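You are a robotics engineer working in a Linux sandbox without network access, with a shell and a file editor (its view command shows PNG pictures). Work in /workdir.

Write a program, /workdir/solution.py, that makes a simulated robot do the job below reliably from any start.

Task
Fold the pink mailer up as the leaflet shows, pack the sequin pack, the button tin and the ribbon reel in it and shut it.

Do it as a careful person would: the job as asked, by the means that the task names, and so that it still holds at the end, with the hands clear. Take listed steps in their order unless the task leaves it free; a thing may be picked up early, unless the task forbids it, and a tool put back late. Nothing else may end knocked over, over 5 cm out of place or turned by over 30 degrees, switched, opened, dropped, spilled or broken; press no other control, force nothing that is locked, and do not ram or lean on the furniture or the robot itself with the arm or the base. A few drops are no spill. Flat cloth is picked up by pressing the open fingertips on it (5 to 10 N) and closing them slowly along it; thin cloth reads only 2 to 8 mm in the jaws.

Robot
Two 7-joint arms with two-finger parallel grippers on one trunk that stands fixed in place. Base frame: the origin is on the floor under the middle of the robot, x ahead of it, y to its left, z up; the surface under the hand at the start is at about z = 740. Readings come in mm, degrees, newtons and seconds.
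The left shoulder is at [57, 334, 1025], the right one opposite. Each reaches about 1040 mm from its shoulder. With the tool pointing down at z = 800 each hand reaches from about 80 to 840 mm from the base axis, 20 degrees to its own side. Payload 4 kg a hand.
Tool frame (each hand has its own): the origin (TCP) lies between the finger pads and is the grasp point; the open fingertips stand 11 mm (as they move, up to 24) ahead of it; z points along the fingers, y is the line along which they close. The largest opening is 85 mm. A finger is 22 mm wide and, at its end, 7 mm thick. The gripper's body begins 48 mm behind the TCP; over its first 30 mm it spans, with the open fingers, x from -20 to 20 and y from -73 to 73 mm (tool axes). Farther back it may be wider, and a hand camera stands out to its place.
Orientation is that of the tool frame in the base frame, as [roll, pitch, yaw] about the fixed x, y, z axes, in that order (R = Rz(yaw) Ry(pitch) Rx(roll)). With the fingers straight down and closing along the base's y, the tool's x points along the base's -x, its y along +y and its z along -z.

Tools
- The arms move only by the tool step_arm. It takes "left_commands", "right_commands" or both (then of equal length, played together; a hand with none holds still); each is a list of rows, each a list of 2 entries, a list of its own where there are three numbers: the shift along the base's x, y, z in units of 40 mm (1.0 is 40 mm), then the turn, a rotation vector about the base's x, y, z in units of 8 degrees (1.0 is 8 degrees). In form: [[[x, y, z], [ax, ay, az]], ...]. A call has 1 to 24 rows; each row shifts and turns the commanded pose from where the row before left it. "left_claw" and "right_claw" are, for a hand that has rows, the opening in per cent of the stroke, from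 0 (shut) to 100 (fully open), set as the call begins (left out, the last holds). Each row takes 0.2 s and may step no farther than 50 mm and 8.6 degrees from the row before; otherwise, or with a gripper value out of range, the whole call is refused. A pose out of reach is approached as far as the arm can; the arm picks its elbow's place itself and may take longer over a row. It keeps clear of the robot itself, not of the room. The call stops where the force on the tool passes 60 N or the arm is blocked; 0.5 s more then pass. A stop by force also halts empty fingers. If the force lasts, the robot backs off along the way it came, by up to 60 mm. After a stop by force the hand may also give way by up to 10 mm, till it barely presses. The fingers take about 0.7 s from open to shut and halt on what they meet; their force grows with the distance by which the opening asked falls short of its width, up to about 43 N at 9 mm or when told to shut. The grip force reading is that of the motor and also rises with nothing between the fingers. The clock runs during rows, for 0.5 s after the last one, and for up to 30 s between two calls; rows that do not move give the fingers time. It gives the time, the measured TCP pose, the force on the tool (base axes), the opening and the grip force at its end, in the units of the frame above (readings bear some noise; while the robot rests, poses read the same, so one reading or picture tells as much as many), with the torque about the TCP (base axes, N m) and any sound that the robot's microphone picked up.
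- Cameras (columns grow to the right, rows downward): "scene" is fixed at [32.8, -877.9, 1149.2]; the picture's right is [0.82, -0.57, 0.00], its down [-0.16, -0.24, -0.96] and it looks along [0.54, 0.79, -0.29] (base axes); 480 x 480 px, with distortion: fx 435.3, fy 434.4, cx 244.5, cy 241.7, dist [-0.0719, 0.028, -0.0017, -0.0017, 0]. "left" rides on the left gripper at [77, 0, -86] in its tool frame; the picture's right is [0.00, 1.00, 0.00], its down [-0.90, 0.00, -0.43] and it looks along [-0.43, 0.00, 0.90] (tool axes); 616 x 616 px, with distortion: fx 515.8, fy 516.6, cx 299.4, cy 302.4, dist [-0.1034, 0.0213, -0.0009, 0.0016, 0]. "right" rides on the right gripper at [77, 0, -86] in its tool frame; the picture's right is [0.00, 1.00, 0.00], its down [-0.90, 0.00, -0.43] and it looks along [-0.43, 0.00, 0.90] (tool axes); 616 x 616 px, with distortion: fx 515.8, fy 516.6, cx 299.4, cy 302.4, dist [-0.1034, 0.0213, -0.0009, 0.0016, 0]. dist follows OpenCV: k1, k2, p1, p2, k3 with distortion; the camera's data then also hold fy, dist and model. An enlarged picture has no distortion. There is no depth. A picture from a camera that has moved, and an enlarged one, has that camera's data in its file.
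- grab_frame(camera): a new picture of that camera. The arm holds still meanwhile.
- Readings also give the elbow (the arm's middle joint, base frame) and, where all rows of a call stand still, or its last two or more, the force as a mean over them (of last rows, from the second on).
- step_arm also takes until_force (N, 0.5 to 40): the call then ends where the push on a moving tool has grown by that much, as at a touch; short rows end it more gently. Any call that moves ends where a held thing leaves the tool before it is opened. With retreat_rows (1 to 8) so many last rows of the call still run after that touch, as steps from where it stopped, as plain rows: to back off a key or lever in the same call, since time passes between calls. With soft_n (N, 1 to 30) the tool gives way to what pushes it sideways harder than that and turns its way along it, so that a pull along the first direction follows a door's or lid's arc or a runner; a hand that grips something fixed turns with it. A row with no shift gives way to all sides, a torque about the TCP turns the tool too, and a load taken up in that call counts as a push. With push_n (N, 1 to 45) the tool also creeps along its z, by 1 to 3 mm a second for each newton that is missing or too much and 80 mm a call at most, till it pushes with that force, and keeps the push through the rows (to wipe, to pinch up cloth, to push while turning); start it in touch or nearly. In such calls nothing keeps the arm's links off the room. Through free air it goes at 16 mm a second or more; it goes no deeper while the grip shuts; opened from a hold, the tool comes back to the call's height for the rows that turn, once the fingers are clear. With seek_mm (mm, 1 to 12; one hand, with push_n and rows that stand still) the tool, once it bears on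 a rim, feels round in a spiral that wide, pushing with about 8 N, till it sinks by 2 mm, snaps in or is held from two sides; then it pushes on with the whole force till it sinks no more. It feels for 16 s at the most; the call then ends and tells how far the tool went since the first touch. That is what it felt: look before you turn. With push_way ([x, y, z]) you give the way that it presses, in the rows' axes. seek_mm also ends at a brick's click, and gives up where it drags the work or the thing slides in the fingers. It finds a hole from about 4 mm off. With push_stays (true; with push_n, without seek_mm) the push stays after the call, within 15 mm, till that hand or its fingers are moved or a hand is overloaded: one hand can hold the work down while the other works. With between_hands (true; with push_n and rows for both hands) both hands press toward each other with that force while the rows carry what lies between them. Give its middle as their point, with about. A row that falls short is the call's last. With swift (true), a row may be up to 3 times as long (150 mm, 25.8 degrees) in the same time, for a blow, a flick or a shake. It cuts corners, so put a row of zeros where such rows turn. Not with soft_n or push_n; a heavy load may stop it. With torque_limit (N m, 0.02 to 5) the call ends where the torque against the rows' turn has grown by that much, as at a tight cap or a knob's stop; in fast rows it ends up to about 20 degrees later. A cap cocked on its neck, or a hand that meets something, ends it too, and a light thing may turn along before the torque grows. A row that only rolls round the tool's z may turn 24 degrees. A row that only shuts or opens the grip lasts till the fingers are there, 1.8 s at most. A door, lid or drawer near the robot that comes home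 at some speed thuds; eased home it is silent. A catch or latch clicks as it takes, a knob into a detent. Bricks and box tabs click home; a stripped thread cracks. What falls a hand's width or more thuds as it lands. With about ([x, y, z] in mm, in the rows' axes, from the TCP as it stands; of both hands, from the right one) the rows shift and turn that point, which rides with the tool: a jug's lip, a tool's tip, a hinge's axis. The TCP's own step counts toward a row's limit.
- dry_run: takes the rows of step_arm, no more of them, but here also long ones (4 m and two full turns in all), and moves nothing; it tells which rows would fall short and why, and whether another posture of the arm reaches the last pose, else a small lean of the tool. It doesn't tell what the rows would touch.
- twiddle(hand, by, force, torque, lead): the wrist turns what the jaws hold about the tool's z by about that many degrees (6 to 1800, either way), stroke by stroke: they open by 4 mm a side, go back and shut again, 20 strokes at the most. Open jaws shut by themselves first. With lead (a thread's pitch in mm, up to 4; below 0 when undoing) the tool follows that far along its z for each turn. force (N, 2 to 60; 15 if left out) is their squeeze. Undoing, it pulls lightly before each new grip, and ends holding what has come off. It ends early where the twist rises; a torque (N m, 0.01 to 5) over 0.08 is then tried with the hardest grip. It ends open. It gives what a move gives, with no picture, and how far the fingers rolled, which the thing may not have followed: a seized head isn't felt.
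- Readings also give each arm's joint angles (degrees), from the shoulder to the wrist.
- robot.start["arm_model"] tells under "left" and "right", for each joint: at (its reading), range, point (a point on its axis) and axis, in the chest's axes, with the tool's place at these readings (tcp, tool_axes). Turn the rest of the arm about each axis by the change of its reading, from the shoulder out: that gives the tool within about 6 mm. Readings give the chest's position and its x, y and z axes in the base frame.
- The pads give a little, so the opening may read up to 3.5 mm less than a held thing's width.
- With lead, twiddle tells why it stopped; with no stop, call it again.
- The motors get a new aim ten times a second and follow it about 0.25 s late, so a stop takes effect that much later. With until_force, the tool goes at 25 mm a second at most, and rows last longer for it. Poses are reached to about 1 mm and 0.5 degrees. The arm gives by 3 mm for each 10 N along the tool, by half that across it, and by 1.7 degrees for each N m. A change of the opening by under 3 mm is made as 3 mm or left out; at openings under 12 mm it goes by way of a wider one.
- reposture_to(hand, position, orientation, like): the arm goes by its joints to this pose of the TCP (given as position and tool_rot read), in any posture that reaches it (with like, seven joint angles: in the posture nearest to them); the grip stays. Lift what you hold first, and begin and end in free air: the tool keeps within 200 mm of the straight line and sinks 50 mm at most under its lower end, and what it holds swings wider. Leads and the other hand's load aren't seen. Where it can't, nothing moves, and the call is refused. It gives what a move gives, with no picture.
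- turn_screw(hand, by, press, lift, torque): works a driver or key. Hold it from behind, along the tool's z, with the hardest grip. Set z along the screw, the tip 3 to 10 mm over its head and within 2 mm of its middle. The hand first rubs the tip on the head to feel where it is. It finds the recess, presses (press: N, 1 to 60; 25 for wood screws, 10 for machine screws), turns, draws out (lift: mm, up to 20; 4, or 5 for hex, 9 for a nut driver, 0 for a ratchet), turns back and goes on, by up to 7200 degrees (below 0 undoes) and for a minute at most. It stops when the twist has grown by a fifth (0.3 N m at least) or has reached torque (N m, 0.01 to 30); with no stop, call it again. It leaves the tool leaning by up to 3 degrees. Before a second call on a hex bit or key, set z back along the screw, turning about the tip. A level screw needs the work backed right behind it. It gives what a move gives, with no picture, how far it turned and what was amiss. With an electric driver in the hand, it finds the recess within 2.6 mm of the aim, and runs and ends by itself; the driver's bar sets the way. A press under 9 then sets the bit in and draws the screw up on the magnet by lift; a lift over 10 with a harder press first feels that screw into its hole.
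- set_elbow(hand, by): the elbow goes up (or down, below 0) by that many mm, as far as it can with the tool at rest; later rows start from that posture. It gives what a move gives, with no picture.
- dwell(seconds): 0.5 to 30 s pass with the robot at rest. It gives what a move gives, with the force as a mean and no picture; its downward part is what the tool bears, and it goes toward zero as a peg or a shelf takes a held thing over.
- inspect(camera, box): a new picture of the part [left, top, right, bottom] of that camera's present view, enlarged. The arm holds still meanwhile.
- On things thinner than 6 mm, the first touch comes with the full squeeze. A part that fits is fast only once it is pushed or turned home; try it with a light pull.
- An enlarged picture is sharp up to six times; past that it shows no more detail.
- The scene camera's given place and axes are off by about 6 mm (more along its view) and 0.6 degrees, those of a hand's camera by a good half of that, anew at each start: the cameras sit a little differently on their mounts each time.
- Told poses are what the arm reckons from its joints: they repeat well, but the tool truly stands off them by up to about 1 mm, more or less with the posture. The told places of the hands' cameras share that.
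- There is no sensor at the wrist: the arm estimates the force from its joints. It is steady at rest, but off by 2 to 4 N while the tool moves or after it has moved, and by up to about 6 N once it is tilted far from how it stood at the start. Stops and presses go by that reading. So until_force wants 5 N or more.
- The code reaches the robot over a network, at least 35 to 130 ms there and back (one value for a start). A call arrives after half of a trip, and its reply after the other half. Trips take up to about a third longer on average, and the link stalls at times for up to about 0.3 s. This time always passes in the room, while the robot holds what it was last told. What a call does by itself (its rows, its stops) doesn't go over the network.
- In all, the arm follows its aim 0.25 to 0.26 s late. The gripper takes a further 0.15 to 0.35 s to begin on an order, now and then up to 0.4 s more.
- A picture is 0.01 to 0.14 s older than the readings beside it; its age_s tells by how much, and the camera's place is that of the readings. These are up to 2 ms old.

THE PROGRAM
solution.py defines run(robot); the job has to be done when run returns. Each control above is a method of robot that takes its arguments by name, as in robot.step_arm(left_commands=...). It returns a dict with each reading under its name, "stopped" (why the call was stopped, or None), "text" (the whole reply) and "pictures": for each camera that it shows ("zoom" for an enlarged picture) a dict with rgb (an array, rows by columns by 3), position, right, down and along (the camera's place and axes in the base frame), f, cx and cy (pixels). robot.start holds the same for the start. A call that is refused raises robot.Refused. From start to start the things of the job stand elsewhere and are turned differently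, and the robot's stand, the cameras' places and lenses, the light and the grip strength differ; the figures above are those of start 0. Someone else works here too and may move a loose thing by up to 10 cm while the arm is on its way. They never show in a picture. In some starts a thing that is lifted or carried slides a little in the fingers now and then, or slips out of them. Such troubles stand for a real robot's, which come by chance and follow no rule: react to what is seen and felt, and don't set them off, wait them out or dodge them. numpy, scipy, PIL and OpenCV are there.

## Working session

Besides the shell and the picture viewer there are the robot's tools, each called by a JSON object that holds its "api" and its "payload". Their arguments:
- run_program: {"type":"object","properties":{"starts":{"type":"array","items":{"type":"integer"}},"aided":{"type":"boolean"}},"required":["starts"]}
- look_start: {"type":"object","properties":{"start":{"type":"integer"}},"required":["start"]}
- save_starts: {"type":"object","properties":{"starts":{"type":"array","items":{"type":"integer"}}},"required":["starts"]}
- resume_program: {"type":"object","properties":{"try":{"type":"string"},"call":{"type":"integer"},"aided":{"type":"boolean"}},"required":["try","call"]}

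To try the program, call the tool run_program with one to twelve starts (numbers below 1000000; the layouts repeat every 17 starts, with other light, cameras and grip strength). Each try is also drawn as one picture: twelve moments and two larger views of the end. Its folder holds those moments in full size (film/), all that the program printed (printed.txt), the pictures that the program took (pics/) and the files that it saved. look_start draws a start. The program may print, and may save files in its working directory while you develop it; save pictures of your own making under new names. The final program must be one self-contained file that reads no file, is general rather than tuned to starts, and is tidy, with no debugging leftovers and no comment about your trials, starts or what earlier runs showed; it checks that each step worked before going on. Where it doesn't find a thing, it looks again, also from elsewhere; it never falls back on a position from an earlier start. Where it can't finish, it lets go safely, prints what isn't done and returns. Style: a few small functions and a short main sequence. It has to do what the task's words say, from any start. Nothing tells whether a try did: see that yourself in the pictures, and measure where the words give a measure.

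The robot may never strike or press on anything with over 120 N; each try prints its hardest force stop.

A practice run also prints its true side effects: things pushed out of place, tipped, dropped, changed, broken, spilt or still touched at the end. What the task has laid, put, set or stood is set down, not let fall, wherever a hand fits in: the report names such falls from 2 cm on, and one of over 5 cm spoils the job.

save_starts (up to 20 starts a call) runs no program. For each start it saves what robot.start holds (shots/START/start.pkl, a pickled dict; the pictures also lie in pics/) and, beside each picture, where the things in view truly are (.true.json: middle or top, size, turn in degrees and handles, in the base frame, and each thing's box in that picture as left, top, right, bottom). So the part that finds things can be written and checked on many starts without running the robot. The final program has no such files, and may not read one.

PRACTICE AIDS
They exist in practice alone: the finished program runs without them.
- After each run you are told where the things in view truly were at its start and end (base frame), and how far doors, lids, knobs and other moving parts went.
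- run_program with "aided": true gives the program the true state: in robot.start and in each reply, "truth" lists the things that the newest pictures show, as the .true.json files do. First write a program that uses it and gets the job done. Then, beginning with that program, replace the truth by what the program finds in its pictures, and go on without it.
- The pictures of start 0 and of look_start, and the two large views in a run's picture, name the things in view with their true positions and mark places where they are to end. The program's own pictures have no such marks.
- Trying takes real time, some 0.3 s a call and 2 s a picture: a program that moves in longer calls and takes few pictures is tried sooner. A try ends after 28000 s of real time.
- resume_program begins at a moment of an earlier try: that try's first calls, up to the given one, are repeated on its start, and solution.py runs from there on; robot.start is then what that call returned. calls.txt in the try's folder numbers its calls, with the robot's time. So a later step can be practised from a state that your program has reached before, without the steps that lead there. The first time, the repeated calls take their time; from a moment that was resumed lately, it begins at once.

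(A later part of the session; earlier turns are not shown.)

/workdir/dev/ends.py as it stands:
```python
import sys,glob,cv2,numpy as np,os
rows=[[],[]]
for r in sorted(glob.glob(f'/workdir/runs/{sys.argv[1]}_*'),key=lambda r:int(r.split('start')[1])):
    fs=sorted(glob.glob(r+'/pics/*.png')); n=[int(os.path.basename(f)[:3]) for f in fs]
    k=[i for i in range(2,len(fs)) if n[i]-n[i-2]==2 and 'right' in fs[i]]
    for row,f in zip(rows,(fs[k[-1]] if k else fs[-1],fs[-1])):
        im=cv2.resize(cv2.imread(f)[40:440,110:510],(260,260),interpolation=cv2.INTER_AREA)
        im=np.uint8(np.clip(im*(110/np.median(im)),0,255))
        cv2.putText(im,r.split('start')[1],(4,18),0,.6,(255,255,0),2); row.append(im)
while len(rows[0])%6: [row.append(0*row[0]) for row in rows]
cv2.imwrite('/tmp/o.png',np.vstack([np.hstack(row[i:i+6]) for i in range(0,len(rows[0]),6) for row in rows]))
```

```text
The mailer is folded, packed and shut.

start 73: the program ran to its end; ended at 795 s after 442 calls; force stops 0; side effects: none; picture: runs/056_start73/film.png
truly, at the start (base frame, mm): pink mailer middle [478.0, -63.0, 741.0], turned -44.0 degrees; sequin pack middle [541.0, 280.0, 748.0], turned -155.0 degrees; pink mailer inside top [481.0, -60.0, 743.0], turned -44.0 degrees; button tin middle [423.0, -355.0, 748.0], turned -60.0 degrees; ribbon reel middle [384.0, -262.0, 748.0], turned 114.0 degrees; pink mailer left lid wing middle [524.0, 143.0, 741.0], turned to 0.0 degrees (shut 90.0, open 0.0); pink mailer right front ear middle [503.0, -212.0, 741.0], turned to -0.0 degrees (shut 90.0, open 0.0); pink mailer left back ear middle [453.0, 85.0, 741.0], turned to 0.0 degrees (shut 90.0, open 0.0); pink mailer lid middle [603.0, 66.0, 741.0], turned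 to -0.0 degrees (shut 90.0, open 0.0); pink mailer right inner wall middle [621.0, -202.0, 741.0], turned to 0.0 degrees (shut 90.0, open 0.0); pink mailer right wall top middle [596.0, -178.0, 741.0], turned to 0.0 degrees (shut 90.0, open 0.0); pink mailer tuck flap middle [662.0, 127.0, 741.0], turned to -0.0 degrees (shut 90.0, open 0.0); pink mailer right outer wall middle [571.0, -154.0, 741.0], turned to -0.0 degrees (shut 90.0, open 0.0); pink mailer back wall middle [541.0, 2.0, 741.0], turned to -0.0 degrees (shut 90.0, open 0.0); pink mailer left outer wall middle [385.0, 27.0, 741.0], turned to -0.0 degrees (shut 90.0, open 0.0); pink mailer left wall top middle [359.0, 51.0, 741.0], turned to 0.0 degrees (shut 90.0, open 0.0)
truly, at the end (base frame, mm): pink mailer right wall top middle [471.0, 21.0, 804.0], turned to 92.9 degrees (shut 90.0, open 0.0); pink mailer left wall top middle [463.0, 211.0, 804.0], turned to 93.4 degrees (shut 90.0, open 0.0); pink mailer right outer wall middle [472.0, 17.0, 773.0], turned to 89.6 degrees (shut 90.0, open 0.0); pink mailer right lid wing middle [472.0, 29.0, 779.0], turned to 90.3 degrees (shut 90.0, open 0.0); pink mailer right inner wall middle [471.0, 24.0, 773.0], turned to 86.5 degrees (shut 90.0, open 0.0); pink mailer left outer wall middle [462.0, 214.0, 773.0], turned to 89.6 degrees (shut 90.0, open 0.0); pink mailer left lid wing middle [464.0, 203.0, 779.0], turned to 88.8 degrees (shut 90.0, open 0.0); pink mailer left inner wall middle [463.0, 207.0, 773.0], turned to 86.1 degrees (shut 90.0, open 0.0); pink mailer left front ear middle [430.0, 209.0, 772.0], turned to 89.5 degrees (shut 90.0, open 0.0); pink mailer lid middle [468.0, 116.0, 802.0], turned to 91.5 degrees (shut 90.0, open 0.0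); pink mailer front wall middle [408.0, 113.0, 773.0], turned to 89.5 degrees (shut 90.0, open 0.0); pink mailer tuck flap middle [411.0, 113.0, 772.0], turned to 88.1 degrees (shut 90.0, open 0.0); pink mailer back wall middle [526.0, 119.0, 773.0], turned to 90.8 degrees (shut 90.0, open 0.0)
truly, parts that move: pink mailer left lid wing turns from 90 (shut) to 0 (open) degrees: 0 at the start, -12.1 to 151.6 on the way, 88.8 at the end; pink mailer right front ear turns from 90 (shut) to 0 (open) degrees: -0 at the start, -25.2 to 143.5 on the way, 89.5 at the end; pink mailer left back ear turns from 90 (shut) to 0 (open) degrees: 0 at the start, -14 to 137.9 on the way, 89.5 at the end; pink mailer lid turns from 90 (shut) to 0 (open) degrees: -0 at the start, -3.3 to 91.5 on the way, 91.5 at the end; pink mailer right inner wall turns from 90 (shut) to 0 (open) degrees: 0 at the start, 0 to 111.2 on the way, 86.5 at the end; pink mailer right wall top turns from 90 (shut) to 0 (open) degrees: 0 at the start, 0 to 95.4 on the way, 92.9 at the end; pink mailer tuck flap turns from 90 (shut) to 0 (open) degrees: -0 at the start, -0.6 to 111.2 on the way, 88.1 at the end; pink mailer right outer wall turns from 90 (shut) to 0 (open) degrees: -0 at the start, -0.2 to 90.4 on the way, 89.6 at the end
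The mailer is folded, packed and shut.

start 74: the program ran to its end; ended at 758 s after 428 calls; force stops 0; side effects: none; picture: runs/056_start74/film.png
truly, at the start (base frame, mm): pink mailer middle [458.0, 122.0, 741.0], turned -114.0 degrees; sequin pack middle [465.0, 469.0, 748.0], turned 137.0 degrees; pink mailer inside top [461.0, 120.0, 743.0], turned -114.0 degrees; button tin middle [476.0, -306.0, 748.0], turned -144.0 degrees; ribbon reel middle [294.0, -208.0, 748.0], turned 9.0 degrees; leaflet middle [682.0, -322.0, 873.0], turned -91.0 degrees; pink mailer right lid wing middle [579.0, -51.0, 741.0], turned to 0.0 degrees (shut 90.0, open 0.0); pink mailer right back ear middle [491.0, -25.0, 741.0], turned to 0.0 degrees (shut 90.0, open 0.0); pink mailer right inner wall middle [378.0, -60.0, 741.0], turned to 0.0 degrees (shut 90.0, open 0.0); pink mailer right wall top middle [392.0, -29.0, 741.0], turned to 0.0 degrees (shut 90.0, open 0.0); pink mailer right outer wall middle [406.0, 3.0, 741.0], turned to -0.0 degrees (shut 90.0, open 0.0); pink mailer left outer wall middle [510.0, 241.0, 741.0], turned to -0.0 degrees (shut 90.0, open 0.0); pink mailer left wall top middle [524.0, 273.0, 741.0], turned to 0.0 degrees (shut 90.0, open 0.0); pink mailer left front ear middle [425.0, 269.0, 741.0], turned to -0.0 degrees (shut 90.0, open 0.0); pink mailer left inner wall middle [538.0, 305.0, 741.0], turned to 0.0 degrees (shut 90.0, open 0.0); pink mailer left back ear middle [588.0, 197.0, 741.0], turned to 0.0 degrees (shut 90.0, open 0.0)
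truly, at the end (base frame, mm): pink mailer right wall top middle [484.0, 46.0, 805.0], turned to 89.1 degrees (shut 90.0, open 0.0); pink mailer left wall top middle [480.0, 236.0, 804.0], turned to 93.7 degrees (shut 90.0, open 0.0); pink mailer right outer wall middle [484.0, 42.0, 773.0], turned to 89.6 degrees (shut 90.0, open 0.0); pink mailer right lid wing middle [485.0, 54.0, 779.0], turned to 89.2 degrees (shut 90.0, open 0.0); pink mailer right inner wall middle [484.0, 49.0, 774.0], turned to 90.3 degrees (shut 90.0, open 0.0); pink mailer left outer wall middle [480.0, 239.0, 773.0], turned to 89.6 degrees (shut 90.0, open 0.0); pink mailer left lid wing middle [481.0, 228.0, 779.0], turned to 88.3 degrees (shut 90.0, open 0.0); pink mailer left inner wall middle [480.0, 233.0, 773.0], turned to 86.3 degrees (shut 90.0, open 0.0); pink mailer lid middle [483.0, 141.0, 802.0], turned to 91.3 degrees (shut 90.0, open 0.0); pink mailer front wall middle [423.0, 140.0, 773.0], turned to 89.3 degrees (shut 90.0, open 0.0); pink mailer tuck flap middle [426.0, 140.0, 772.0], turned to 88.3 degrees (shut 90.0, open 0.0); pink mailer back wall middle [540.0, 142.0, 773.0], turned to 91.0 degrees (shut 90.0, open 0.0); leaflet middle [682.0, -322.0, 873.0], turned -91.0 degrees
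truly, parts that move: pink mailer right lid wing turns from 90 (shut) to 0 (open) degrees: 0 at the start, 0 to 154.4 on the way, 89.2 at the end; pink mailer right back ear turns from 90 (shut) to 0 (open) degrees: 0 at the start, -14.2 to 141.7 on the way, 89.5 at the end; pink mailer right inner wall turns from 90 (shut) to 0 (open) degrees: 0 at the start, 0 to 108 on the way, 90.3 at the end; pink mailer right wall top turns from 90 (shut) to 0 (open) degrees: 0 at the start, -0.4 to 94.6 on the way, 89.1 at the end; pink mailer right outer wall turns from 90 (shut) to 0 (open) degrees: -0 at the start, -0.2 to 90.4 on the way, 89.6 at the end; pink mailer left outer wall turns from 90 (shut) to 0 (open) degrees: -0 at the start, -0 to 90.5 on the way, 89.6 at the end; pink mailer left wall top turns from 90 (shut) to 0 (open) degrees: 0 at the start, 0 to 98.8 on the way, 93.7 at the end; pink mailer left front ear turns from 90 (shut) to 0 (open) degrees: -0 at the start, -25.6 to 140.7 on the way, 89.5 at the end
The mailer is folded, packed and shut.

start 75: the program ran to its end; ended at 893 s after 498 calls; force stops 0; side effects: none; picture: runs/056_start75/film.png
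truly, at the start (base frame, mm): pink mailer middle [597.0, 58.0, 741.0], turned 128.0 degrees; sequin pack middle [521.0, 323.0, 748.0], turned 134.0 degrees; pink mailer inside top [594.0, 55.0, 743.0], turned 128.0 degrees; button tin middle [483.0, -467.0, 748.0], turned 8.0 degrees; ribbon reel middle [429.0, -342.0, 748.0], turned 82.0 degrees; pink mailer right outer wall middle [518.0, 161.0, 741.0], turned to -0.0 degrees (shut 90.0, open 0.0); pink mailer right wall top middle [496.0, 189.0, 741.0], turned to 0.0 degrees (shut 90.0, open 0.0); pink mailer right back ear middle [452.0, 100.0, 741.0], turned to 0.0 degrees (shut 90.0, open 0.0); pink mailer right front ear middle [594.0, 208.0, 741.0], turned to -0.0 degrees (shut 90.0, open 0.0); pink mailer right inner wall middle [475.0, 216.0, 741.0], turned to 0.0 degrees (shut 90.0, open 0.0); pink mailer back wall middle [525.0, 3.0, 741.0], turned to -0.0 degrees (shut 90.0, open 0.0); pink mailer front wall middle [668.0, 113.0, 741.0], turned to 0.0 degrees (shut 90.0, open 0.0); pink mailer right lid wing middle [387.0, 36.0, 741.0], turned to 0.0 degrees (shut 90.0, open 0.0); pink mailer lid middle [455.0, -51.0, 741.0], turned to -0.0 degrees (shut 90.0, open 0.0); pink mailer left lid wing middle [521.0, -139.0, 741.0], turned to 0.0 degrees (shut 90.0, open 0.0); pink mailer left outer wall middle [676.0, -45.0, 741.0], turned to -0.0 degrees (shut 90.0, open 0.0)
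truly, at the end (base frame, mm): pink mailer middle [480.0, 125.0, 741.0], turned -91.0 degrees; pink mailer right wall top middle [479.0, 30.0, 805.0], turned to 89.2 degrees (shut 90.0, open 0.0); pink mailer left wall top middle [481.0, 221.0, 804.0], turned to 92.7 degrees (shut 90.0, open 0.0); pink mailer right outer wall middle [479.0, 27.0, 773.0], turned to 89.6 degrees (shut 90.0, open 0.0); pink mailer right lid wing middle [480.0, 38.0, 779.0], turned to 89.1 degrees (shut 90.0, open 0.0); pink mailer right inner wall middle [479.0, 34.0, 774.0], turned to 90.2 degrees (shut 90.0, open 0.0); pink mailer left outer wall middle [481.0, 224.0, 773.0], turned to 89.6 degrees (shut 90.0, open 0.0); pink mailer left lid wing middle [482.0, 213.0, 779.0], turned to 89.1 degrees (shut 90.0, open 0.0); pink mailer left inner wall middle [481.0, 217.0, 773.0], turned to 86.6 degrees (shut 90.0, open 0.0); pink mailer lid middle [481.0, 125.0, 802.0], turned to 91.5 degrees (shut 90.0, open 0.0); pink mailer front wall middle [421.0, 126.0, 773.0], turned to 89.4 degrees (shut 90.0, open 0.0); pink mailer tuck flap middle [424.0, 126.0, 772.0], turned to 88.1 degrees (shut 90.0, open 0.0); pink mailer back wall middle [539.0, 125.0, 773.0], turned to 90.8 degrees (shut 90.0, open 0.0); leaflet middle [750.0, -406.0, 873.0], turned -98.0 degrees
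truly, parts that move: pink mailer right outer wall turns from 90 (shut) to 0 (open) degrees: -0 at the start, -0.2 to 90.4 on the way, 89.6 at the end; pink mailer right wall top turns from 90 (shut) to 0 (open) degrees: 0 at the start, -0.4 to 92.2 on the way, 89.2 at the end; pink mailer right back ear turns from 90 (shut) to 0 (open) degrees: 0 at the start, -13.7 to 139.5 on the way, 89.5 at the end; pink mailer right front ear turns from 90 (shut) to 0 (open) degrees: -0 at the start, -20.5 to 142.7 on the way, 89.5 at the end; pink mailer right inner wall turns from 90 (shut) to 0 (open) degrees: 0 at the start, 0 to 109.2 on the way, 90.2 at the end; pink mailer back wall turns from 90 (shut) to 0 (open) degrees: -0 at the start, -0 to 91.1 on the way, 90.8 at the end; pink mailer front wall turns from 90 (shut) to 0 (open) degrees: 0 at the start, 0 to 143.8 on the way, 89.4 at the end; pink mailer right lid wing turns from 90 (shut) to 0 (open) degrees: 0 at the start, 0 to 153.4 on the way, 89.1 at the end
The mailer is folded, packed and shut.

start 76: the program ran to its end; ended at 865 s after 476 calls; force stops 0; side effects: none; picture: runs/056_start76/film.png
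truly, at the start (base frame, mm): pink mailer middle [564.0, 41.0, 741.0], turned 11.0 degrees; sequin pack middle [321.0, 197.0, 748.0], turned 119.0 degrees; pink mailer inside top [563.0, 45.0, 743.0], turned 11.0 degrees; button tin middle [415.0, -100.0, 748.0], turned -73.0 degrees; ribbon reel middle [446.0, -438.0, 748.0], turned -155.0 degrees; pink mailer left front ear middle [462.0, -69.0, 741.0], turned to -0.0 degrees (shut 90.0, open 0.0); leaflet middle [725.0, -395.0, 873.0], turned -92.0 degrees; pink mailer left lid wing middle [421.0, 197.0, 741.0], turned to 0.0 degrees (shut 90.0, open 0.0); pink mailer front wall middle [581.0, -47.0, 741.0], turned to 0.0 degrees (shut 90.0, open 0.0); pink mailer left back ear middle [428.0, 106.0, 741.0], turned to 0.0 degrees (shut 90.0, open 0.0); pink mailer lid middle [530.0, 218.0, 741.0], turned to -0.0 degrees (shut 90.0, open 0.0); pink mailer back wall middle [547.0, 130.0, 741.0], turned to -0.0 degrees (shut 90.0, open 0.0); pink mailer tuck flap middle [514.0, 301.0, 741.0], turned to -0.0 degrees (shut 90.0, open 0.0); pink mailer left outer wall middle [436.0, 17.0, 741.0], turned to -0.0 degrees (shut 90.0, open 0.0); pink mailer left wall top middle [402.0, 10.0, 741.0], turned to 0.0 degrees (shut 90.0, open 0.0); pink mailer left inner wall middle [368.0, 4.0, 741.0], turned to 0.0 degrees (shut 90.0, open 0.0)
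truly, at the end (base frame, mm): pink mailer right wall top middle [485.0, 31.0, 804.0], turned to 91.6 degrees (shut 90.0, open 0.0); pink mailer left wall top middle [479.0, 221.0, 804.0], turned to 93.5 degrees (shut 90.0, open 0.0); pink mailer right outer wall middle [485.0, 28.0, 773.0], turned to 89.6 degrees (shut 90.0, open 0.0); pink mailer right lid wing middle [486.0, 39.0, 779.0], turned to 89.0 degrees (shut 90.0, open 0.0); pink mailer right inner wall middle [485.0, 35.0, 773.0], turned to 87.8 degrees (shut 90.0, open 0.0); pink mailer left outer wall middle [479.0, 225.0, 773.0], turned to 89.6 degrees (shut 90.0, open 0.0); pink mailer left lid wing middle [480.0, 214.0, 779.0], turned to 88.4 degrees (shut 90.0, open 0.0); pink mailer left inner wall middle [479.0, 218.0, 773.0], turned to 86.4 degrees (shut 90.0, open 0.0); pink mailer lid middle [483.0, 126.0, 802.0], turned to 91.4 degrees (shut 90.0, open 0.0); pink mailer front wall middle [423.0, 124.0, 773.0], turned to 89.5 degrees (shut 90.0, open 0.0); pink mailer tuck flap middle [426.0, 125.0, 772.0], turned to 88.2 degrees (shut 90.0, open 0.0); pink mailer back wall middle [541.0, 128.0, 773.0], turned to 90.9 degrees (shut 90.0, open 0.0); leaflet middle [725.0, -395.0, 873.0], turned -92.0 degrees
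truly, parts that move: pink mailer left front ear turns from 90 (shut) to 0 (open) degrees: -0 at the start, -24.3 to 140.2 on the way, 89.5 at the end; pink mailer left lid wing turns from 90 (shut) to 0 (open) degrees: 0 at the start, -11.6 to 151.5 on the way, 88.4 at the end; pink mailer front wall turns from 90 (shut) to 0 (open) degrees: 0 at the start, -0.2 to 145.2 on the way, 89.5 at the end; pink mailer left back ear turns from 90 (shut) to 0 (open) degrees: 0 at the start, -15.8 to 136.8 on the way, 89.5 at the end; pink mailer lid turns from 90 (shut) to 0 (open) degrees: -0 at the start, -2.9 to 91.4 on the way, 91.4 at the end; pink mailer back wall turns from 90 (shut) to 0 (open) degrees: -0 at the start, -0 to 91.5 on the way, 90.9 at the end; pink mailer tuck flap turns from 90 (shut) to 0 (open) degrees: -0 at the start, -0.3 to 108.9 on the way, 88.2 at the end; pink mailer left outer wall turns from 90 (shut) to 0 (open) degrees: -0 at the start, -0 to 90.5 on the way, 89.6 at the end
The mailer is folded, packed and shut.

start 77: the program ran to its end; ended at 791 s after 451 calls; force stops 0; side effects: none; picture: runs/056_start77/film.png
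truly, at the start (base frame, mm): pink mailer middle [518.0, 134.0, 742.0], turned -113.0 degrees; sequin pack middle [586.0, 413.0, 748.0], turned 8.0 degrees; pink mailer inside top [522.0, 133.0, 743.0], turned -113.0 degrees; button tin middle [462.0, -208.0, 748.0], turned -126.0 degrees; ribbon reel middle [567.0, -233.0, 748.0], turned 110.0 degrees; pink mailer right inner wall middle [441.0, -49.0, 742.0], turned to 0.0 degrees (shut 90.0, open 0.0); pink mailer right back ear middle [554.0, -12.0, 742.0], turned to -0.0 degrees (shut 90.0, open 0.0); pink mailer right wall top middle [454.0, -18.0, 742.0], turned to 0.0 degrees (shut 90.0, open 0.0); pink mailer right lid wing middle [642.0, -37.0, 742.0], turned to -0.0 degrees (shut 90.0, open 0.0); pink mailer left front ear middle [483.0, 281.0, 742.0], turned to 0.0 degrees (shut 90.0, open 0.0); pink mailer right outer wall middle [468.0, 14.0, 742.0], turned to -0.0 degrees (shut 90.0, open 0.0); pink mailer left outer wall middle [569.0, 254.0, 742.0], turned to 0.0 degrees (shut 90.0, open 0.0); pink mailer front wall middle [435.0, 169.0, 742.0], turned to 0.0 degrees (shut 90.0, open 0.0); pink mailer left wall top middle [582.0, 286.0, 742.0], turned to 0.0 degrees (shut 90.0, open 0.0); pink mailer left inner wall middle [595.0, 318.0, 742.0], turned to 0.0 degrees (shut 90.0, open 0.0); pink mailer left back ear middle [647.0, 212.0, 742.0], turned to 0.0 degrees (shut 90.0, open 0.0)
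truly, at the end (base frame, mm): pink mailer right wall top middle [522.0, -10.0, 804.0], turned to 90.4 degrees (shut 90.0, open 0.0); pink mailer left wall top middle [522.0, 180.0, 804.0], turned to 92.8 degrees (shut 90.0, open 0.0); pink mailer right outer wall middle [522.0, -14.0, 773.0], turned to 89.6 degrees (shut 90.0, open 0.0); pink mailer right lid wing middle [523.0, -3.0, 779.0], turned to 89.0 degrees (shut 90.0, open 0.0); pink mailer left outer wall middle [522.0, 183.0, 773.0], turned to 89.6 degrees (shut 90.0, open 0.0); pink mailer right inner wall middle [522.0, -7.0, 773.0], turned to 88.9 degrees (shut 90.0, open 0.0); pink mailer left lid wing middle [523.0, 172.0, 779.0], turned to 89.1 degrees (shut 90.0, open 0.0); pink mailer left inner wall middle [522.0, 176.0, 773.0], turned to 86.5 degrees (shut 90.0, open 0.0); pink mailer lid middle [523.0, 85.0, 802.0], turned to 91.5 degrees (shut 90.0, open 0.0); pink mailer front wall middle [463.0, 85.0, 773.0], turned to 89.6 degrees (shut 90.0, open 0.0); pink mailer tuck flap middle [466.0, 85.0, 772.0], turned to 88.1 degrees (shut 90.0, open 0.0); pink mailer back wall middle [581.0, 85.0, 773.0], turned to 90.8 degrees (shut 90.0, open 0.0); leaflet middle [834.0, -244.0, 873.0], turned -76.0 degrees
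truly, parts that move: pink mailer right inner wall turns from 90 (shut) to 0 (open) degrees: 0 at the start, 0 to 103 on the way, 88.9 at the end; pink mailer right back ear turns from 90 (shut) to 0 (open) degrees: -0 at the start, -16.2 to 139.1 on the way, 89.5 at the end; pink mailer right wall top turns from 90 (shut) to 0 (open) degrees: 0 at the start, 0 to 98.3 on the way, 90.4 at the end; pink mailer right lid wing turns from 90 (shut) to 0 (open) degrees: -0 at the start, -0 to 153.2 on the way, 89 at the end; pink mailer left front ear turns from 90 (shut) to 0 (open) degrees: 0 at the start, -22.4 to 141.4 on the way, 89.5 at the end; pink mailer right outer wall turns from 90 (shut) to 0 (open) degrees: -0 at the start, -0.7 to 90.4 on the way, 89.6 at the end; pink mailer left outer wall turns from 90 (shut) to 0 (open) degrees: 0 at the start, 0 to 90.5 on the way, 89.6 at the end; pink mailer front wall turns from 90 (shut) to 0 (open) degrees: 0 at the start, 0 to 144.5 on the way, 89.6 at the end
The mailer is folded, packed and shut.

start 78: the program ran to its end; ended at 824 s after 443 calls; force stops 0; side effects: none; picture: runs/056_start78/film.png
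truly, at the start (base frame, mm): pink mailer middle [447.0, -32.0, 741.0], turned -57.0 degrees; sequin pack middle [580.0, 270.0, 748.0], turned 122.0 degrees; pink mailer inside top [450.0, -29.0, 743.0], turned -57.0 degrees; button tin middle [343.0, -387.0, 748.0], turned -178.0 degrees; ribbon reel middle [325.0, -310.0, 748.0], turned 119.0 degrees; pink mailer left lid wing middle [538.0, 159.0, 741.0], turned to 0.0 degrees (shut 90.0, open 0.0); pink mailer left back ear middle [456.0, 119.0, 741.0], turned to 0.0 degrees (shut 90.0, open 0.0); pink mailer lid middle [597.0, 66.0, 741.0], turned to -0.0 degrees (shut 90.0, open 0.0); pink mailer back wall middle [523.0, 18.0, 741.0], turned to -0.0 degrees (shut 90.0, open 0.0); pink mailer tuck flap middle [669.0, 112.0, 741.0], turned to -0.0 degrees (shut 90.0, open 0.0); leaflet middle [704.0, -387.0, 873.0], turned -97.0 degrees; pink mailer left outer wall middle [376.0, 78.0, 741.0], turned to -0.0 degrees (shut 90.0, open 0.0); pink mailer left wall top middle [357.0, 107.0, 741.0], turned to 0.0 degrees (shut 90.0, open 0.0); pink mailer left inner wall middle [338.0, 136.0, 741.0], turned to 0.0 degrees (shut 90.0, open 0.0); pink mailer right lid wing middle [658.0, -26.0, 741.0], turned to 0.0 degrees (shut 90.0, open 0.0); pink mailer right back ear middle [587.0, -85.0, 741.0], turned to 0.0 degrees (shut 90.0, open 0.0)
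truly, at the end (base frame, mm): pink mailer right wall top middle [482.0, 16.0, 805.0], turned to 86.6 degrees (shut 90.0, open 0.0); pink mailer left wall top middle [472.0, 207.0, 804.0], turned to 92.8 degrees (shut 90.0, open 0.0); pink mailer right outer wall middle [482.0, 13.0, 773.0], turned to 89.6 degrees (shut 90.0, open 0.0); pink mailer right lid wing middle [482.0, 24.0, 779.0], turned to 89.1 degrees (shut 90.0, open 0.0); pink mailer right inner wall middle [481.0, 20.0, 774.0], turned to 92.7 degrees (shut 90.0, open 0.0); pink mailer left outer wall middle [472.0, 210.0, 773.0], turned to 89.6 degrees (shut 90.0, open 0.0); pink mailer left lid wing middle [473.0, 199.0, 779.0], turned to 89.3 degrees (shut 90.0, open 0.0); pink mailer left inner wall middle [472.0, 203.0, 773.0], turned to 86.5 degrees (shut 90.0, open 0.0); pink mailer lid middle [477.0, 112.0, 802.0], turned to 91.5 degrees (shut 90.0, open 0.0); pink mailer front wall middle [418.0, 109.0, 773.0], turned to 89.6 degrees (shut 90.0, open 0.0); pink mailer tuck flap middle [421.0, 109.0, 772.0], turned to 88.1 degrees (shut 90.0, open 0.0); pink mailer back wall middle [535.0, 115.0, 773.0], turned to 90.8 degrees (shut 90.0, open 0.0); leaflet middle [704.0, -387.0, 873.0], turned -97.0 degrees
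truly, parts that move: pink mailer left lid wing turns from 90 (shut) to 0 (open) degrees: 0 at the start, -11.5 to 153.4 on the way, 89.3 at the end; pink mailer left back ear turns from 90 (shut) to 0 (open) degrees: 0 at the start, -14 to 139.5 on the way, 89.5 at the end; pink mailer lid turns from 90 (shut) to 0 (open) degrees: -0 at the start, -3.1 to 91.5 on the way, 91.5 at the end; pink mailer back wall turns from 90 (shut) to 0 (open) degrees: -0 at the start, -0 to 90.8 on the way, 90.8 at the end; pink mailer tuck flap turns from 90 (shut) to 0 (open) degrees: -0 at the start, -0.8 to 104.1 on the way, 88.1 at the end; pink mailer left outer wall turns from 90 (shut) to 0 (open) degrees: -0 at the start, -0 to 90.5 on the way, 89.6 at the end; pink mailer left wall top turns from 90 (shut) to 0 (open) degrees: 0 at the start, -0.4 to 98.3 on the way, 92.8 at the end; pink mailer left inner wall turns from 90 (shut) to 0 (open) degrees: 0 at the start, 0 to 106.5 on the way, 86.5 at the end
The mailer is folded, packed and shut.

start 79: the program ran to its end; ended at 807 s after 440 calls; force stops 0; side effects: none; picture: runs/056_start79/film.png
truly, at the start (base frame, mm): pink mailer middle [435.0, 40.0, 741.0], turned -103.0 degrees; sequin pack middle [408.0, 338.0, 748.0], turned 160.0 degrees; pink mailer inside top [438.0, 39.0, 743.0], turned -103.0 degrees; button tin middle [372.0, -260.0, 748.0], turned -61.0 degrees; ribbon reel middle [478.0, -236.0, 748.0], turned 131.0 degrees; pink mailer left wall top middle [472.0, 201.0, 741.0], turned to 0.0 degrees (shut 90.0, open 0.0); pink mailer left inner wall middle [480.0, 234.0, 741.0], turned to 0.0 degrees (shut 90.0, open 0.0); pink mailer left outer wall middle [464.0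, 167.0, 741.0], turned to -0.0 degrees (shut 90.0, open 0.0); pink mailer left back ear middle [549.0, 138.0, 741.0], turned to 0.0 degrees (shut 90.0, open 0.0); pink mailer left front ear middle [375.0, 178.0, 741.0], turned to -0.0 degrees (shut 90.0, open 0.0); pink mailer right back ear middle [494.0, -98.0, 741.0], turned to 0.0 degrees (shut 90.0, open 0.0); pink mailer right inner wall middle [390.0, -154.0, 741.0], turned to 0.0 degrees (shut 90.0, open 0.0); pink mailer left lid wing middle [635.0, 107.0, 741.0], turned to 0.0 degrees (shut 90.0, open 0.0); pink mailer right wall top middle [397.0, -120.0, 741.0], turned to 0.0 degrees (shut 90.0, open 0.0); pink mailer right lid wing middle [585.0, -108.0, 741.0], turned to 0.0 degrees (shut 90.0, open 0.0); pink mailer right outer wall middle [405.0, -86.0, 741.0], turned to -0.0 degrees (shut 90.0, open 0.0)
truly, at the end (base frame, mm): pink mailer right wall top middle [474.0, 33.0, 804.0], turned to 92.6 degrees (shut 90.0, open 0.0); pink mailer left wall top middle [476.0, 224.0, 804.0], turned to 92.8 degrees (shut 90.0, open 0.0); pink mailer right outer wall middle [474.0, 30.0, 773.0], turned to 89.6 degrees (shut 90.0, open 0.0); pink mailer right lid wing middle [475.0, 41.0, 779.0], turned to 89.0 degrees (shut 90.0, open 0.0); pink mailer right inner wall middle [474.0, 37.0, 773.0], turned to 86.7 degrees (shut 90.0, open 0.0); pink mailer left outer wall middle [476.0, 227.0, 773.0], turned to 89.6 degrees (shut 90.0, open 0.0); pink mailer left lid wing middle [477.0, 215.0, 779.0], turned to 91.4 degrees (shut 90.0, open 0.0); pink mailer left inner wall middle [476.0, 220.0, 773.0], turned to 86.6 degrees (shut 90.0, open 0.0); pink mailer lid middle [476.0, 129.0, 802.0], turned to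 91.5 degrees (shut 90.0, open 0.0); pink mailer front wall middle [416.0, 129.0, 773.0], turned to 89.5 degrees (shut 90.0, open 0.0); pink mailer tuck flap middle [419.0, 129.0, 772.0], turned to 88.1 degrees (shut 90.0, open 0.0); pink mailer back wall middle [534.0, 128.0, 773.0], turned to 90.8 degrees (shut 90.0, open 0.0); leaflet middle [726.0, -382.0, 873.0], turned -89.0 degrees
truly, parts that move: pink mailer left wall top turns from 90 (shut) to 0 (open) degrees: 0 at the start, -0.3 to 99.1 on the way, 92.8 at the end; pink mailer left inner wall turns from 90 (shut) to 0 (open) degrees: 0 at the start, 0 to 105.7 on the way, 86.6 at the end; pink mailer left outer wall turns from 90 (shut) to 0 (open) degrees: -0 at the start, -0 to 90.5 on the way, 89.6 at the end; pink mailer left back ear turns from 90 (shut) to 0 (open) degrees: 0 at the start, -16.4 to 142.1 on the way, 89.5 at the end; pink mailer left front ear turns from 90 (shut) to 0 (open) degrees: -0 at the start, -26.7 to 140 on the way, 89.5 at the end; pink mailer right back ear turns from 90 (shut) to 0 (open) degrees: 0 at the start, -16.4 to 142.4 on the way, 89.5 at the end; pink mailer right inner wall turns from 90 (shut) to 0 (open) degrees: 0 at the start, 0 to 110.7 on the way, 86.7 at the end; pink mailer left lid wing turns from 90 (shut) to 0 (open) degrees: 0 at the start, -11.5 to 156.7 on the way, 91.4 at the end
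The mailer is folded, packed and shut.

start 80: the program ran to its end; ended at 809 s after 448 calls; force stops 0; side effects: none; picture: runs/056_start80/film.png
truly, at the start (base frame, mm): pink mailer middle [488.0, 87.0, 741.0], turned 165.0 degrees; sequin pack middle [324.0, 274.0, 748.0], turned 64.0 degrees; pink mailer inside top [487.0, 83.0, 743.0], turned 165.0 degrees; button tin middle [273.0, -185.0, 748.0], turned 52.0 degrees; ribbon reel middle [433.0, -253.0, 748.0], turned -156.0 degrees; pink mailer front wall middle [512.0, 174.0, 741.0], turned to 0.0 degrees (shut 90.0, open 0.0); pink mailer right front ear middle [395.0, 205.0, 741.0], turned to -0.0 degrees (shut 90.0, open 0.0); pink mailer left front ear middle [629.0, 141.0, 741.0], turned to -0.0 degrees (shut 90.0, open 0.0); pink mailer right outer wall middle [363.0, 121.0, 741.0], turned to -0.0 degrees (shut 90.0, open 0.0); pink mailer tuck flap middle [419.0, -168.0, 741.0], turned to -0.0 degrees (shut 90.0, open 0.0); pink mailer right wall top middle [329.0, 130.0, 741.0], turned to 0.0 degrees (shut 90.0, open 0.0); pink mailer left outer wall middle [614.0, 53.0, 741.0], turned to -0.0 degrees (shut 90.0, open 0.0); pink mailer lid middle [441.0, -86.0, 741.0], turned to -0.0 degrees (shut 90.0, open 0.0); pink mailer back wall middle [465.0, 0.0, 741.0], turned to -0.0 degrees (shut 90.0, open 0.0); pink mailer right inner wall middle [296.0, 139.0, 741.0], turned to 0.0 degrees (shut 90.0, open 0.0); pink mailer left wall top middle [648.0, 44.0, 741.0], turned to 0.0 degrees (shut 90.0, open 0.0)
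truly, at the end (base frame, mm): pink mailer right wall top middle [481.0, 27.0, 804.0], turned to 92.0 degrees (shut 90.0, open 0.0); pink mailer left wall top middle [481.0, 217.0, 804.0], turned to 93.8 degrees (shut 90.0, open 0.0); pink mailer right outer wall middle [481.0, 24.0, 773.0], turned to 89.6 degrees (shut 90.0, open 0.0); pink mailer right lid wing middle [482.0, 35.0, 779.0], turned to 89.0 degrees (shut 90.0, open 0.0); pink mailer right inner wall middle [481.0, 31.0, 773.0], turned to 87.3 degrees (shut 90.0, open 0.0); pink mailer left outer wall middle [481.0, 221.0, 773.0], turned to 89.6 degrees (shut 90.0, open 0.0); pink mailer left lid wing middle [482.0, 210.0, 779.0], turned to 88.2 degrees (shut 90.0, open 0.0); pink mailer left inner wall middle [481.0, 214.0, 773.0], turned to 86.3 degrees (shut 90.0, open 0.0); pink mailer lid middle [482.0, 122.0, 802.0], turned to 91.5 degrees (shut 90.0, open 0.0); pink mailer front wall middle [422.0, 122.0, 773.0], turned to 89.6 degrees (shut 90.0, open 0.0); pink mailer tuck flap middle [425.0, 122.0, 772.0], turned to 88.1 degrees (shut 90.0, open 0.0); pink mailer back wall middle [539.0, 122.0, 773.0], turned to 90.8 degrees (shut 90.0, open 0.0); leaflet middle [702.0, -424.0, 873.0], turned -91.0 degrees
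truly, parts that move: pink mailer front wall turns from 90 (shut) to 0 (open) degrees: 0 at the start, 0 to 145.8 on the way, 89.6 at the end; pink mailer right front ear turns from 90 (shut) to 0 (open) degrees: -0 at the start, -25.8 to 142.4 on the way, 89.5 at the end; pink mailer left front ear turns from 90 (shut) to 0 (open) degrees: -0 at the start, -25.8 to 141.7 on the way, 89.5 at the end; pink mailer right outer wall turns from 90 (shut) to 0 (open) degrees: -0 at the start, -0.2 to 90.4 on the way, 89.6 at the end; pink mailer tuck flap turns from 90 (shut) to 0 (open) degrees: -0 at the start, -0 to 109 on the way, 88.1 at the end; pink mailer right wall top turns from 90 (shut) to 0 (open) degrees: 0 at the start, -0.4 to 93.7 on the way, 92 at the end; pink mailer left outer wall turns from 90 (shut) to 0 (open) degrees: -0 at the start, -0 to 90.5 on the way, 89.6 at the end; pink mailer lid turns from 90 (shut) to 0 (open) degrees: -0 at the start, -3 to 91.5 on the way, 91.5 at the end
The mailer is folded, packed and shut.

start 81: the program ran to its end; ended at 793 s after 442 calls; force stops 0; side effects: none; picture: runs/056_start81/film.png
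truly, at the start (base frame, mm): pink mailer middle [450.0, -106.0, 741.0], turned -99.0 degrees; sequin pack middle [648.0, 206.0, 748.0], turned -165.0 degrees; pink mailer inside top [454.0, -107.0, 743.0], turned -99.0 degrees; button tin middle [464.0, -458.0, 748.0], turned -153.0 degrees; ribbon reel middle [568.0, -388.0, 748.0], turned 111.0 degrees; pink mailer left outer wall middle [470.0, 22.0, 741.0], turned to -0.0 degrees (shut 90.0, open 0.0); pink mailer left wall top middle [475.0, 57.0, 741.0], turned to 0.0 degrees (shut 90.0, open 0.0); pink mailer left inner wall middle [481.0, 91.0, 741.0], turned to 0.0 degrees (shut 90.0, open 0.0); pink mailer left front ear middle [380.0, 28.0, 741.0], turned to -0.0 degrees (shut 90.0, open 0.0); pink mailer left back ear middle [557.0, 0.0, 741.0], turned to 0.0 degrees (shut 90.0, open 0.0); pink mailer right inner wall middle [419.0, -303.0, 741.0], turned to 0.0 degrees (shut 90.0, open 0.0); pink mailer front wall middle [361.0, -92.0, 741.0], turned to 0.0 degrees (shut 90.0, open 0.0); pink mailer back wall middle [539.0, -120.0, 741.0], turned to -0.0 degrees (shut 90.0, open 0.0); pink mailer right wall top middle [424.0, -269.0, 741.0], turned to 0.0 degrees (shut 90.0, open 0.0); pink mailer right back ear middle [519.0, -239.0, 741.0], turned to 0.0 degrees (shut 90.0, open 0.0); pink mailer left lid wing middle [645.0, -25.0, 741.0], turned to 0.0 degrees (shut 90.0, open 0.0)
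truly, at the end (base frame, mm): pink mailer right wall top middle [499.0, 10.0, 805.0], turned to 89.1 degrees (shut 90.0, open 0.0); pink mailer left wall top middle [494.0, 201.0, 804.0], turned to 92.9 degrees (shut 90.0, open 0.0); pink mailer right outer wall middle [499.0, 7.0, 773.0], turned to 89.6 degrees (shut 90.0, open 0.0); pink mailer right lid wing middle [500.0, 18.0, 779.0], turned to 89.1 degrees (shut 90.0, open 0.0); pink mailer left outer wall middle [494.0, 204.0, 773.0], turned to 89.6 degrees (shut 90.0, open 0.0); pink mailer right inner wall middle [499.0, 14.0, 774.0], turned to 90.2 degrees (shut 90.0, open 0.0); pink mailer left lid wing middle [495.0, 193.0, 779.0], turned to 89.5 degrees (shut 90.0, open 0.0); pink mailer left inner wall middle [494.0, 197.0, 773.0], turned to 86.5 degrees (shut 90.0, open 0.0); pink mailer left front ear middle [461.0, 200.0, 772.0], turned to 89.5 degrees (shut 90.0, open 0.0); pink mailer lid middle [497.0, 106.0, 802.0], turned to 91.4 degrees (shut 90.0, open 0.0); pink mailer front wall middle [437.0, 104.0, 773.0], turned to 89.4 degrees (shut 90.0, open 0.0); pink mailer tuck flap middle [440.0, 104.0, 772.0], turned to 88.1 degrees (shut 90.0, open 0.0); pink mailer back wall middle [555.0, 107.0, 773.0], turned to 90.8 degrees (shut 90.0, open 0.0)
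truly, parts that move: pink mailer left outer wall turns from 90 (shut) to 0 (open) degrees: -0 at the start, -0 to 90.5 on the way, 89.6 at the end; pink mailer left wall top turns from 90 (shut) to 0 (open) degrees: 0 at the start, -0.4 to 98.8 on the way, 92.9 at the end; pink mailer left inner wall turns from 90 (shut) to 0 (open) degrees: 0 at the start, 0 to 107.3 on the way, 86.5 at the end; pink mailer left front ear turns from 90 (shut) to 0 (open) degrees: -0 at the start, -25.9 to 141 on the way, 89.5 at the end; pink mailer left back ear turns from 90 (shut) to 0 (open) degrees: 0 at the start, -13.8 to 140.6 on the way, 89.5 at the end; pink mailer right inner wall turns from 90 (shut) to 0 (open) degrees: 0 at the start, 0 to 109.5 on the way, 90.2 at the end; pink mailer front wall turns from 90 (shut) to 0 (open) degrees: 0 at the start, 0 to 145.8 on the way, 89.4 at the end; pink mailer back wall turns from 90 (shut) to 0 (open) degrees: -0 at the start, -0 to 91.8 on the way, 90.8 at the end
The mailer is folded, packed and shut.
```

```bash
cd /workdir && cmp solution.py keep/solution_056.py && echo same && python3 dev/ends.py 056; ls runs | grep '^056'; wc solution.py
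```

```text
same
056_start70
056_start71
056_start72
056_start73
056_start74
056_start75
056_start76
056_start77
056_start78
056_start79
056_start80
056_start81
 1241  7172 57139 solution.py
```

```bash
cd /workdir && for d in runs/056_start*; do echo "== $d $(wc -l < $d/calls.txt) calls"; cat $d/printed.txt; done
```

```text
== runs/056_start70 429 calls
The mailer is folded, packed and shut.
== runs/056_start71 417 calls
The mailer is folded, packed and shut.
== runs/056_start72 461 calls
The mailer is folded, packed and shut.
== runs/056_start73 442 calls
The mailer is folded, packed and shut.
== runs/056_start74 428 calls
The mailer is folded, packed and shut.
== runs/056_start75 498 calls
The mailer is folded, packed and shut.
== runs/056_start76 476 calls
The mailer is folded, packed and shut.
== runs/056_start77 451 calls
The mailer is folded, packed and shut.
== runs/056_start78 443 calls
The mailer is folded, packed and shut.
== runs/056_start79 440 calls
The mailer is folded, packed and shut.
== runs/056_start80 448 calls
The mailer is folded, packed and shut.
== runs/056_start81 442 calls
The mailer is folded, packed and shut.
```

View /tmp/o.png

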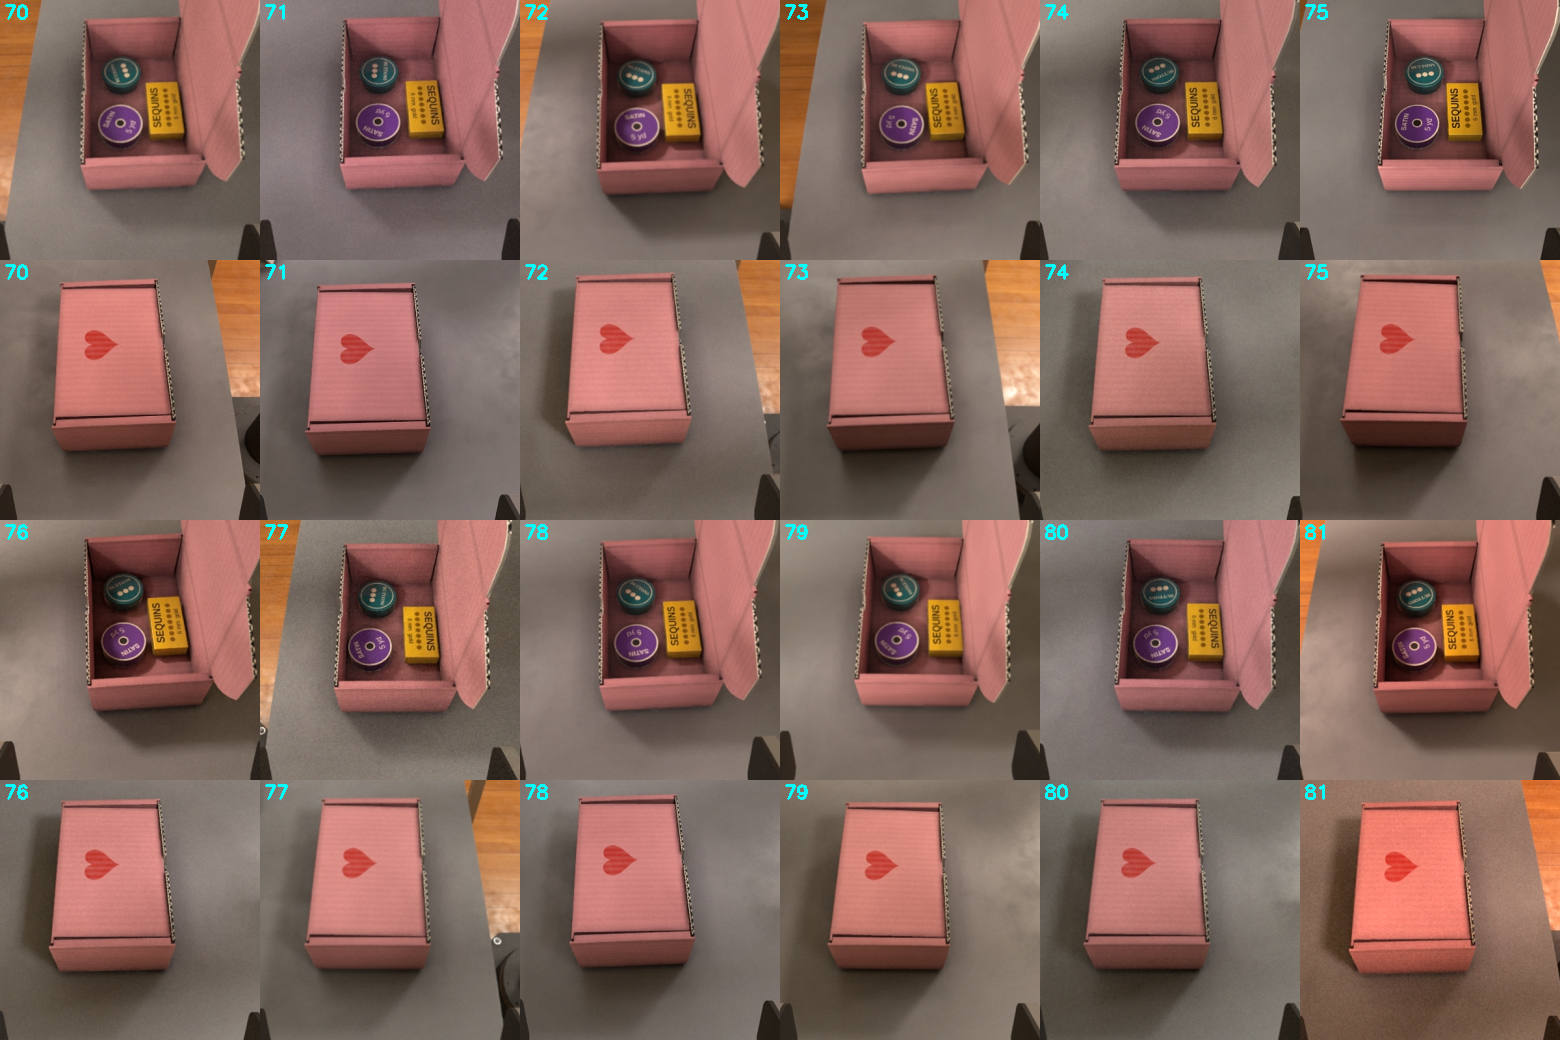

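```bash
cd /workdir && cat dev/ends.py; ls runs/056_start75; head -c 1500 runs/056_start75/calls.txt
```

```text
import sys,glob,cv2,numpy as np,os
rows=[[],[]]
for r in sorted(glob.glob(f'/workdir/runs/{sys.argv[1]}_*'),key=lambda r:int(r.split('start')[1])):
    fs=sorted(glob.glob(r+'/pics/*.png')); n=[int(os.path.basename(f)[:3]) for f in fs]
    k=[i for i in range(2,len(fs)) if n[i]-n[i-2]==2 and 'right' in fs[i]]
    for row,f in zip(rows,(fs[k[-1]] if k else fs[-1],fs[-1])):
        im=cv2.resize(cv2.imread(f)[40:440,110:510],(260,260),interpolation=cv2.INTER_AREA)
        im=np.uint8(np.clip(im*(110/np.median(im)),0,255))
        cv2.putText(im,r.split('start')[1],(4,18),0,.6,(255,255,0),2); row.append(im)
while len(rows[0])%6: [row.append(0*row[0]) for row in rows]
cv2.imwrite('/tmp/o.png',np.vstack([np.hstack(row[i:i+6]) for i in range(0,len(rows[0]),6) for row in rows]))
calls.txt
film
film.png
pics
printed.txt
solution.py
1 1.6 s step_arm
2 3.5 s reposture_to
3 5.2 s reposture_to
4 5.3 s grab_frame
5 5.5 s grab_frame
6 8.4 s step_arm
7 8.5 s grab_frame
8 8.7 s grab_frame
9 10.3 s step_arm
10 10.5 s grab_frame
11 10.7 s grab_frame
12 18.4 s step_arm
13 18.5 s grab_frame
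14 19.4 s step_arm
15 21.0 s step_arm
16 22.9 s step_arm
17 24.9 s step_arm
18 26.1 s step_arm
19 27.6 s step_arm
20 28.8 s step_arm
21 30.2 s step_arm
22 31.0 s step_arm
23 33.4 s step_arm
24 34.2 s step_arm
25 35.1 s reposture_to
26 35.2 s grab_frame
27 38.2 s step_arm
28 43.0 s step_arm
29 44.4 s step_arm
30 47.4 s step_arm
31 49.5 s step_arm
32 50.9 s reposture_to
33 51.0 s grab_frame
34 54.2 s step_arm
35 59.7 s step_arm
36 61.5 s step_arm
37 63.0 s step_arm
38 65.8 s step_arm
39 67.8 s step_arm
40 69.4 s reposture_to
41 69.5 s grab_frame
42 72.5 s step_arm
43 74.3 s step_arm
44 75.9 s step_arm
45 77.9 s step_arm
46 79.2 s step_arm
47 79.4 s grab_frame
48 81.7 s step_arm
49 83.0 s step_arm
50 83.9 s reposture_to
51 87.7 s step_arm
52 89.1 s step_arm
53 89.2 s grab_frame
54 93.8 s step_arm
55 95.0 s step_arm
56 96.2 s step_arm
57 97.4 s step_arm
58 100.4 s step_arm
59 102.5 s step_arm
60 105.9 s step_arm
61 112.5 s dwell
62 114.5 s step_arm
63 119.1 s step_arm
64 120.6 s step_arm
65 124.8 s reposture_to
66 125.8 s step_arm
67 129.4 s step_arm
68 130.8 s step_arm
69 131.8 s step_arm
70 132.6 s step_arm
71 133.4 s reposture_to
72 133.5 s grab_frame
73 134.0 s grab_frame
74 138.9 s step_arm
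75 140.3 s step_arm
76 140.4 s grab_f
```

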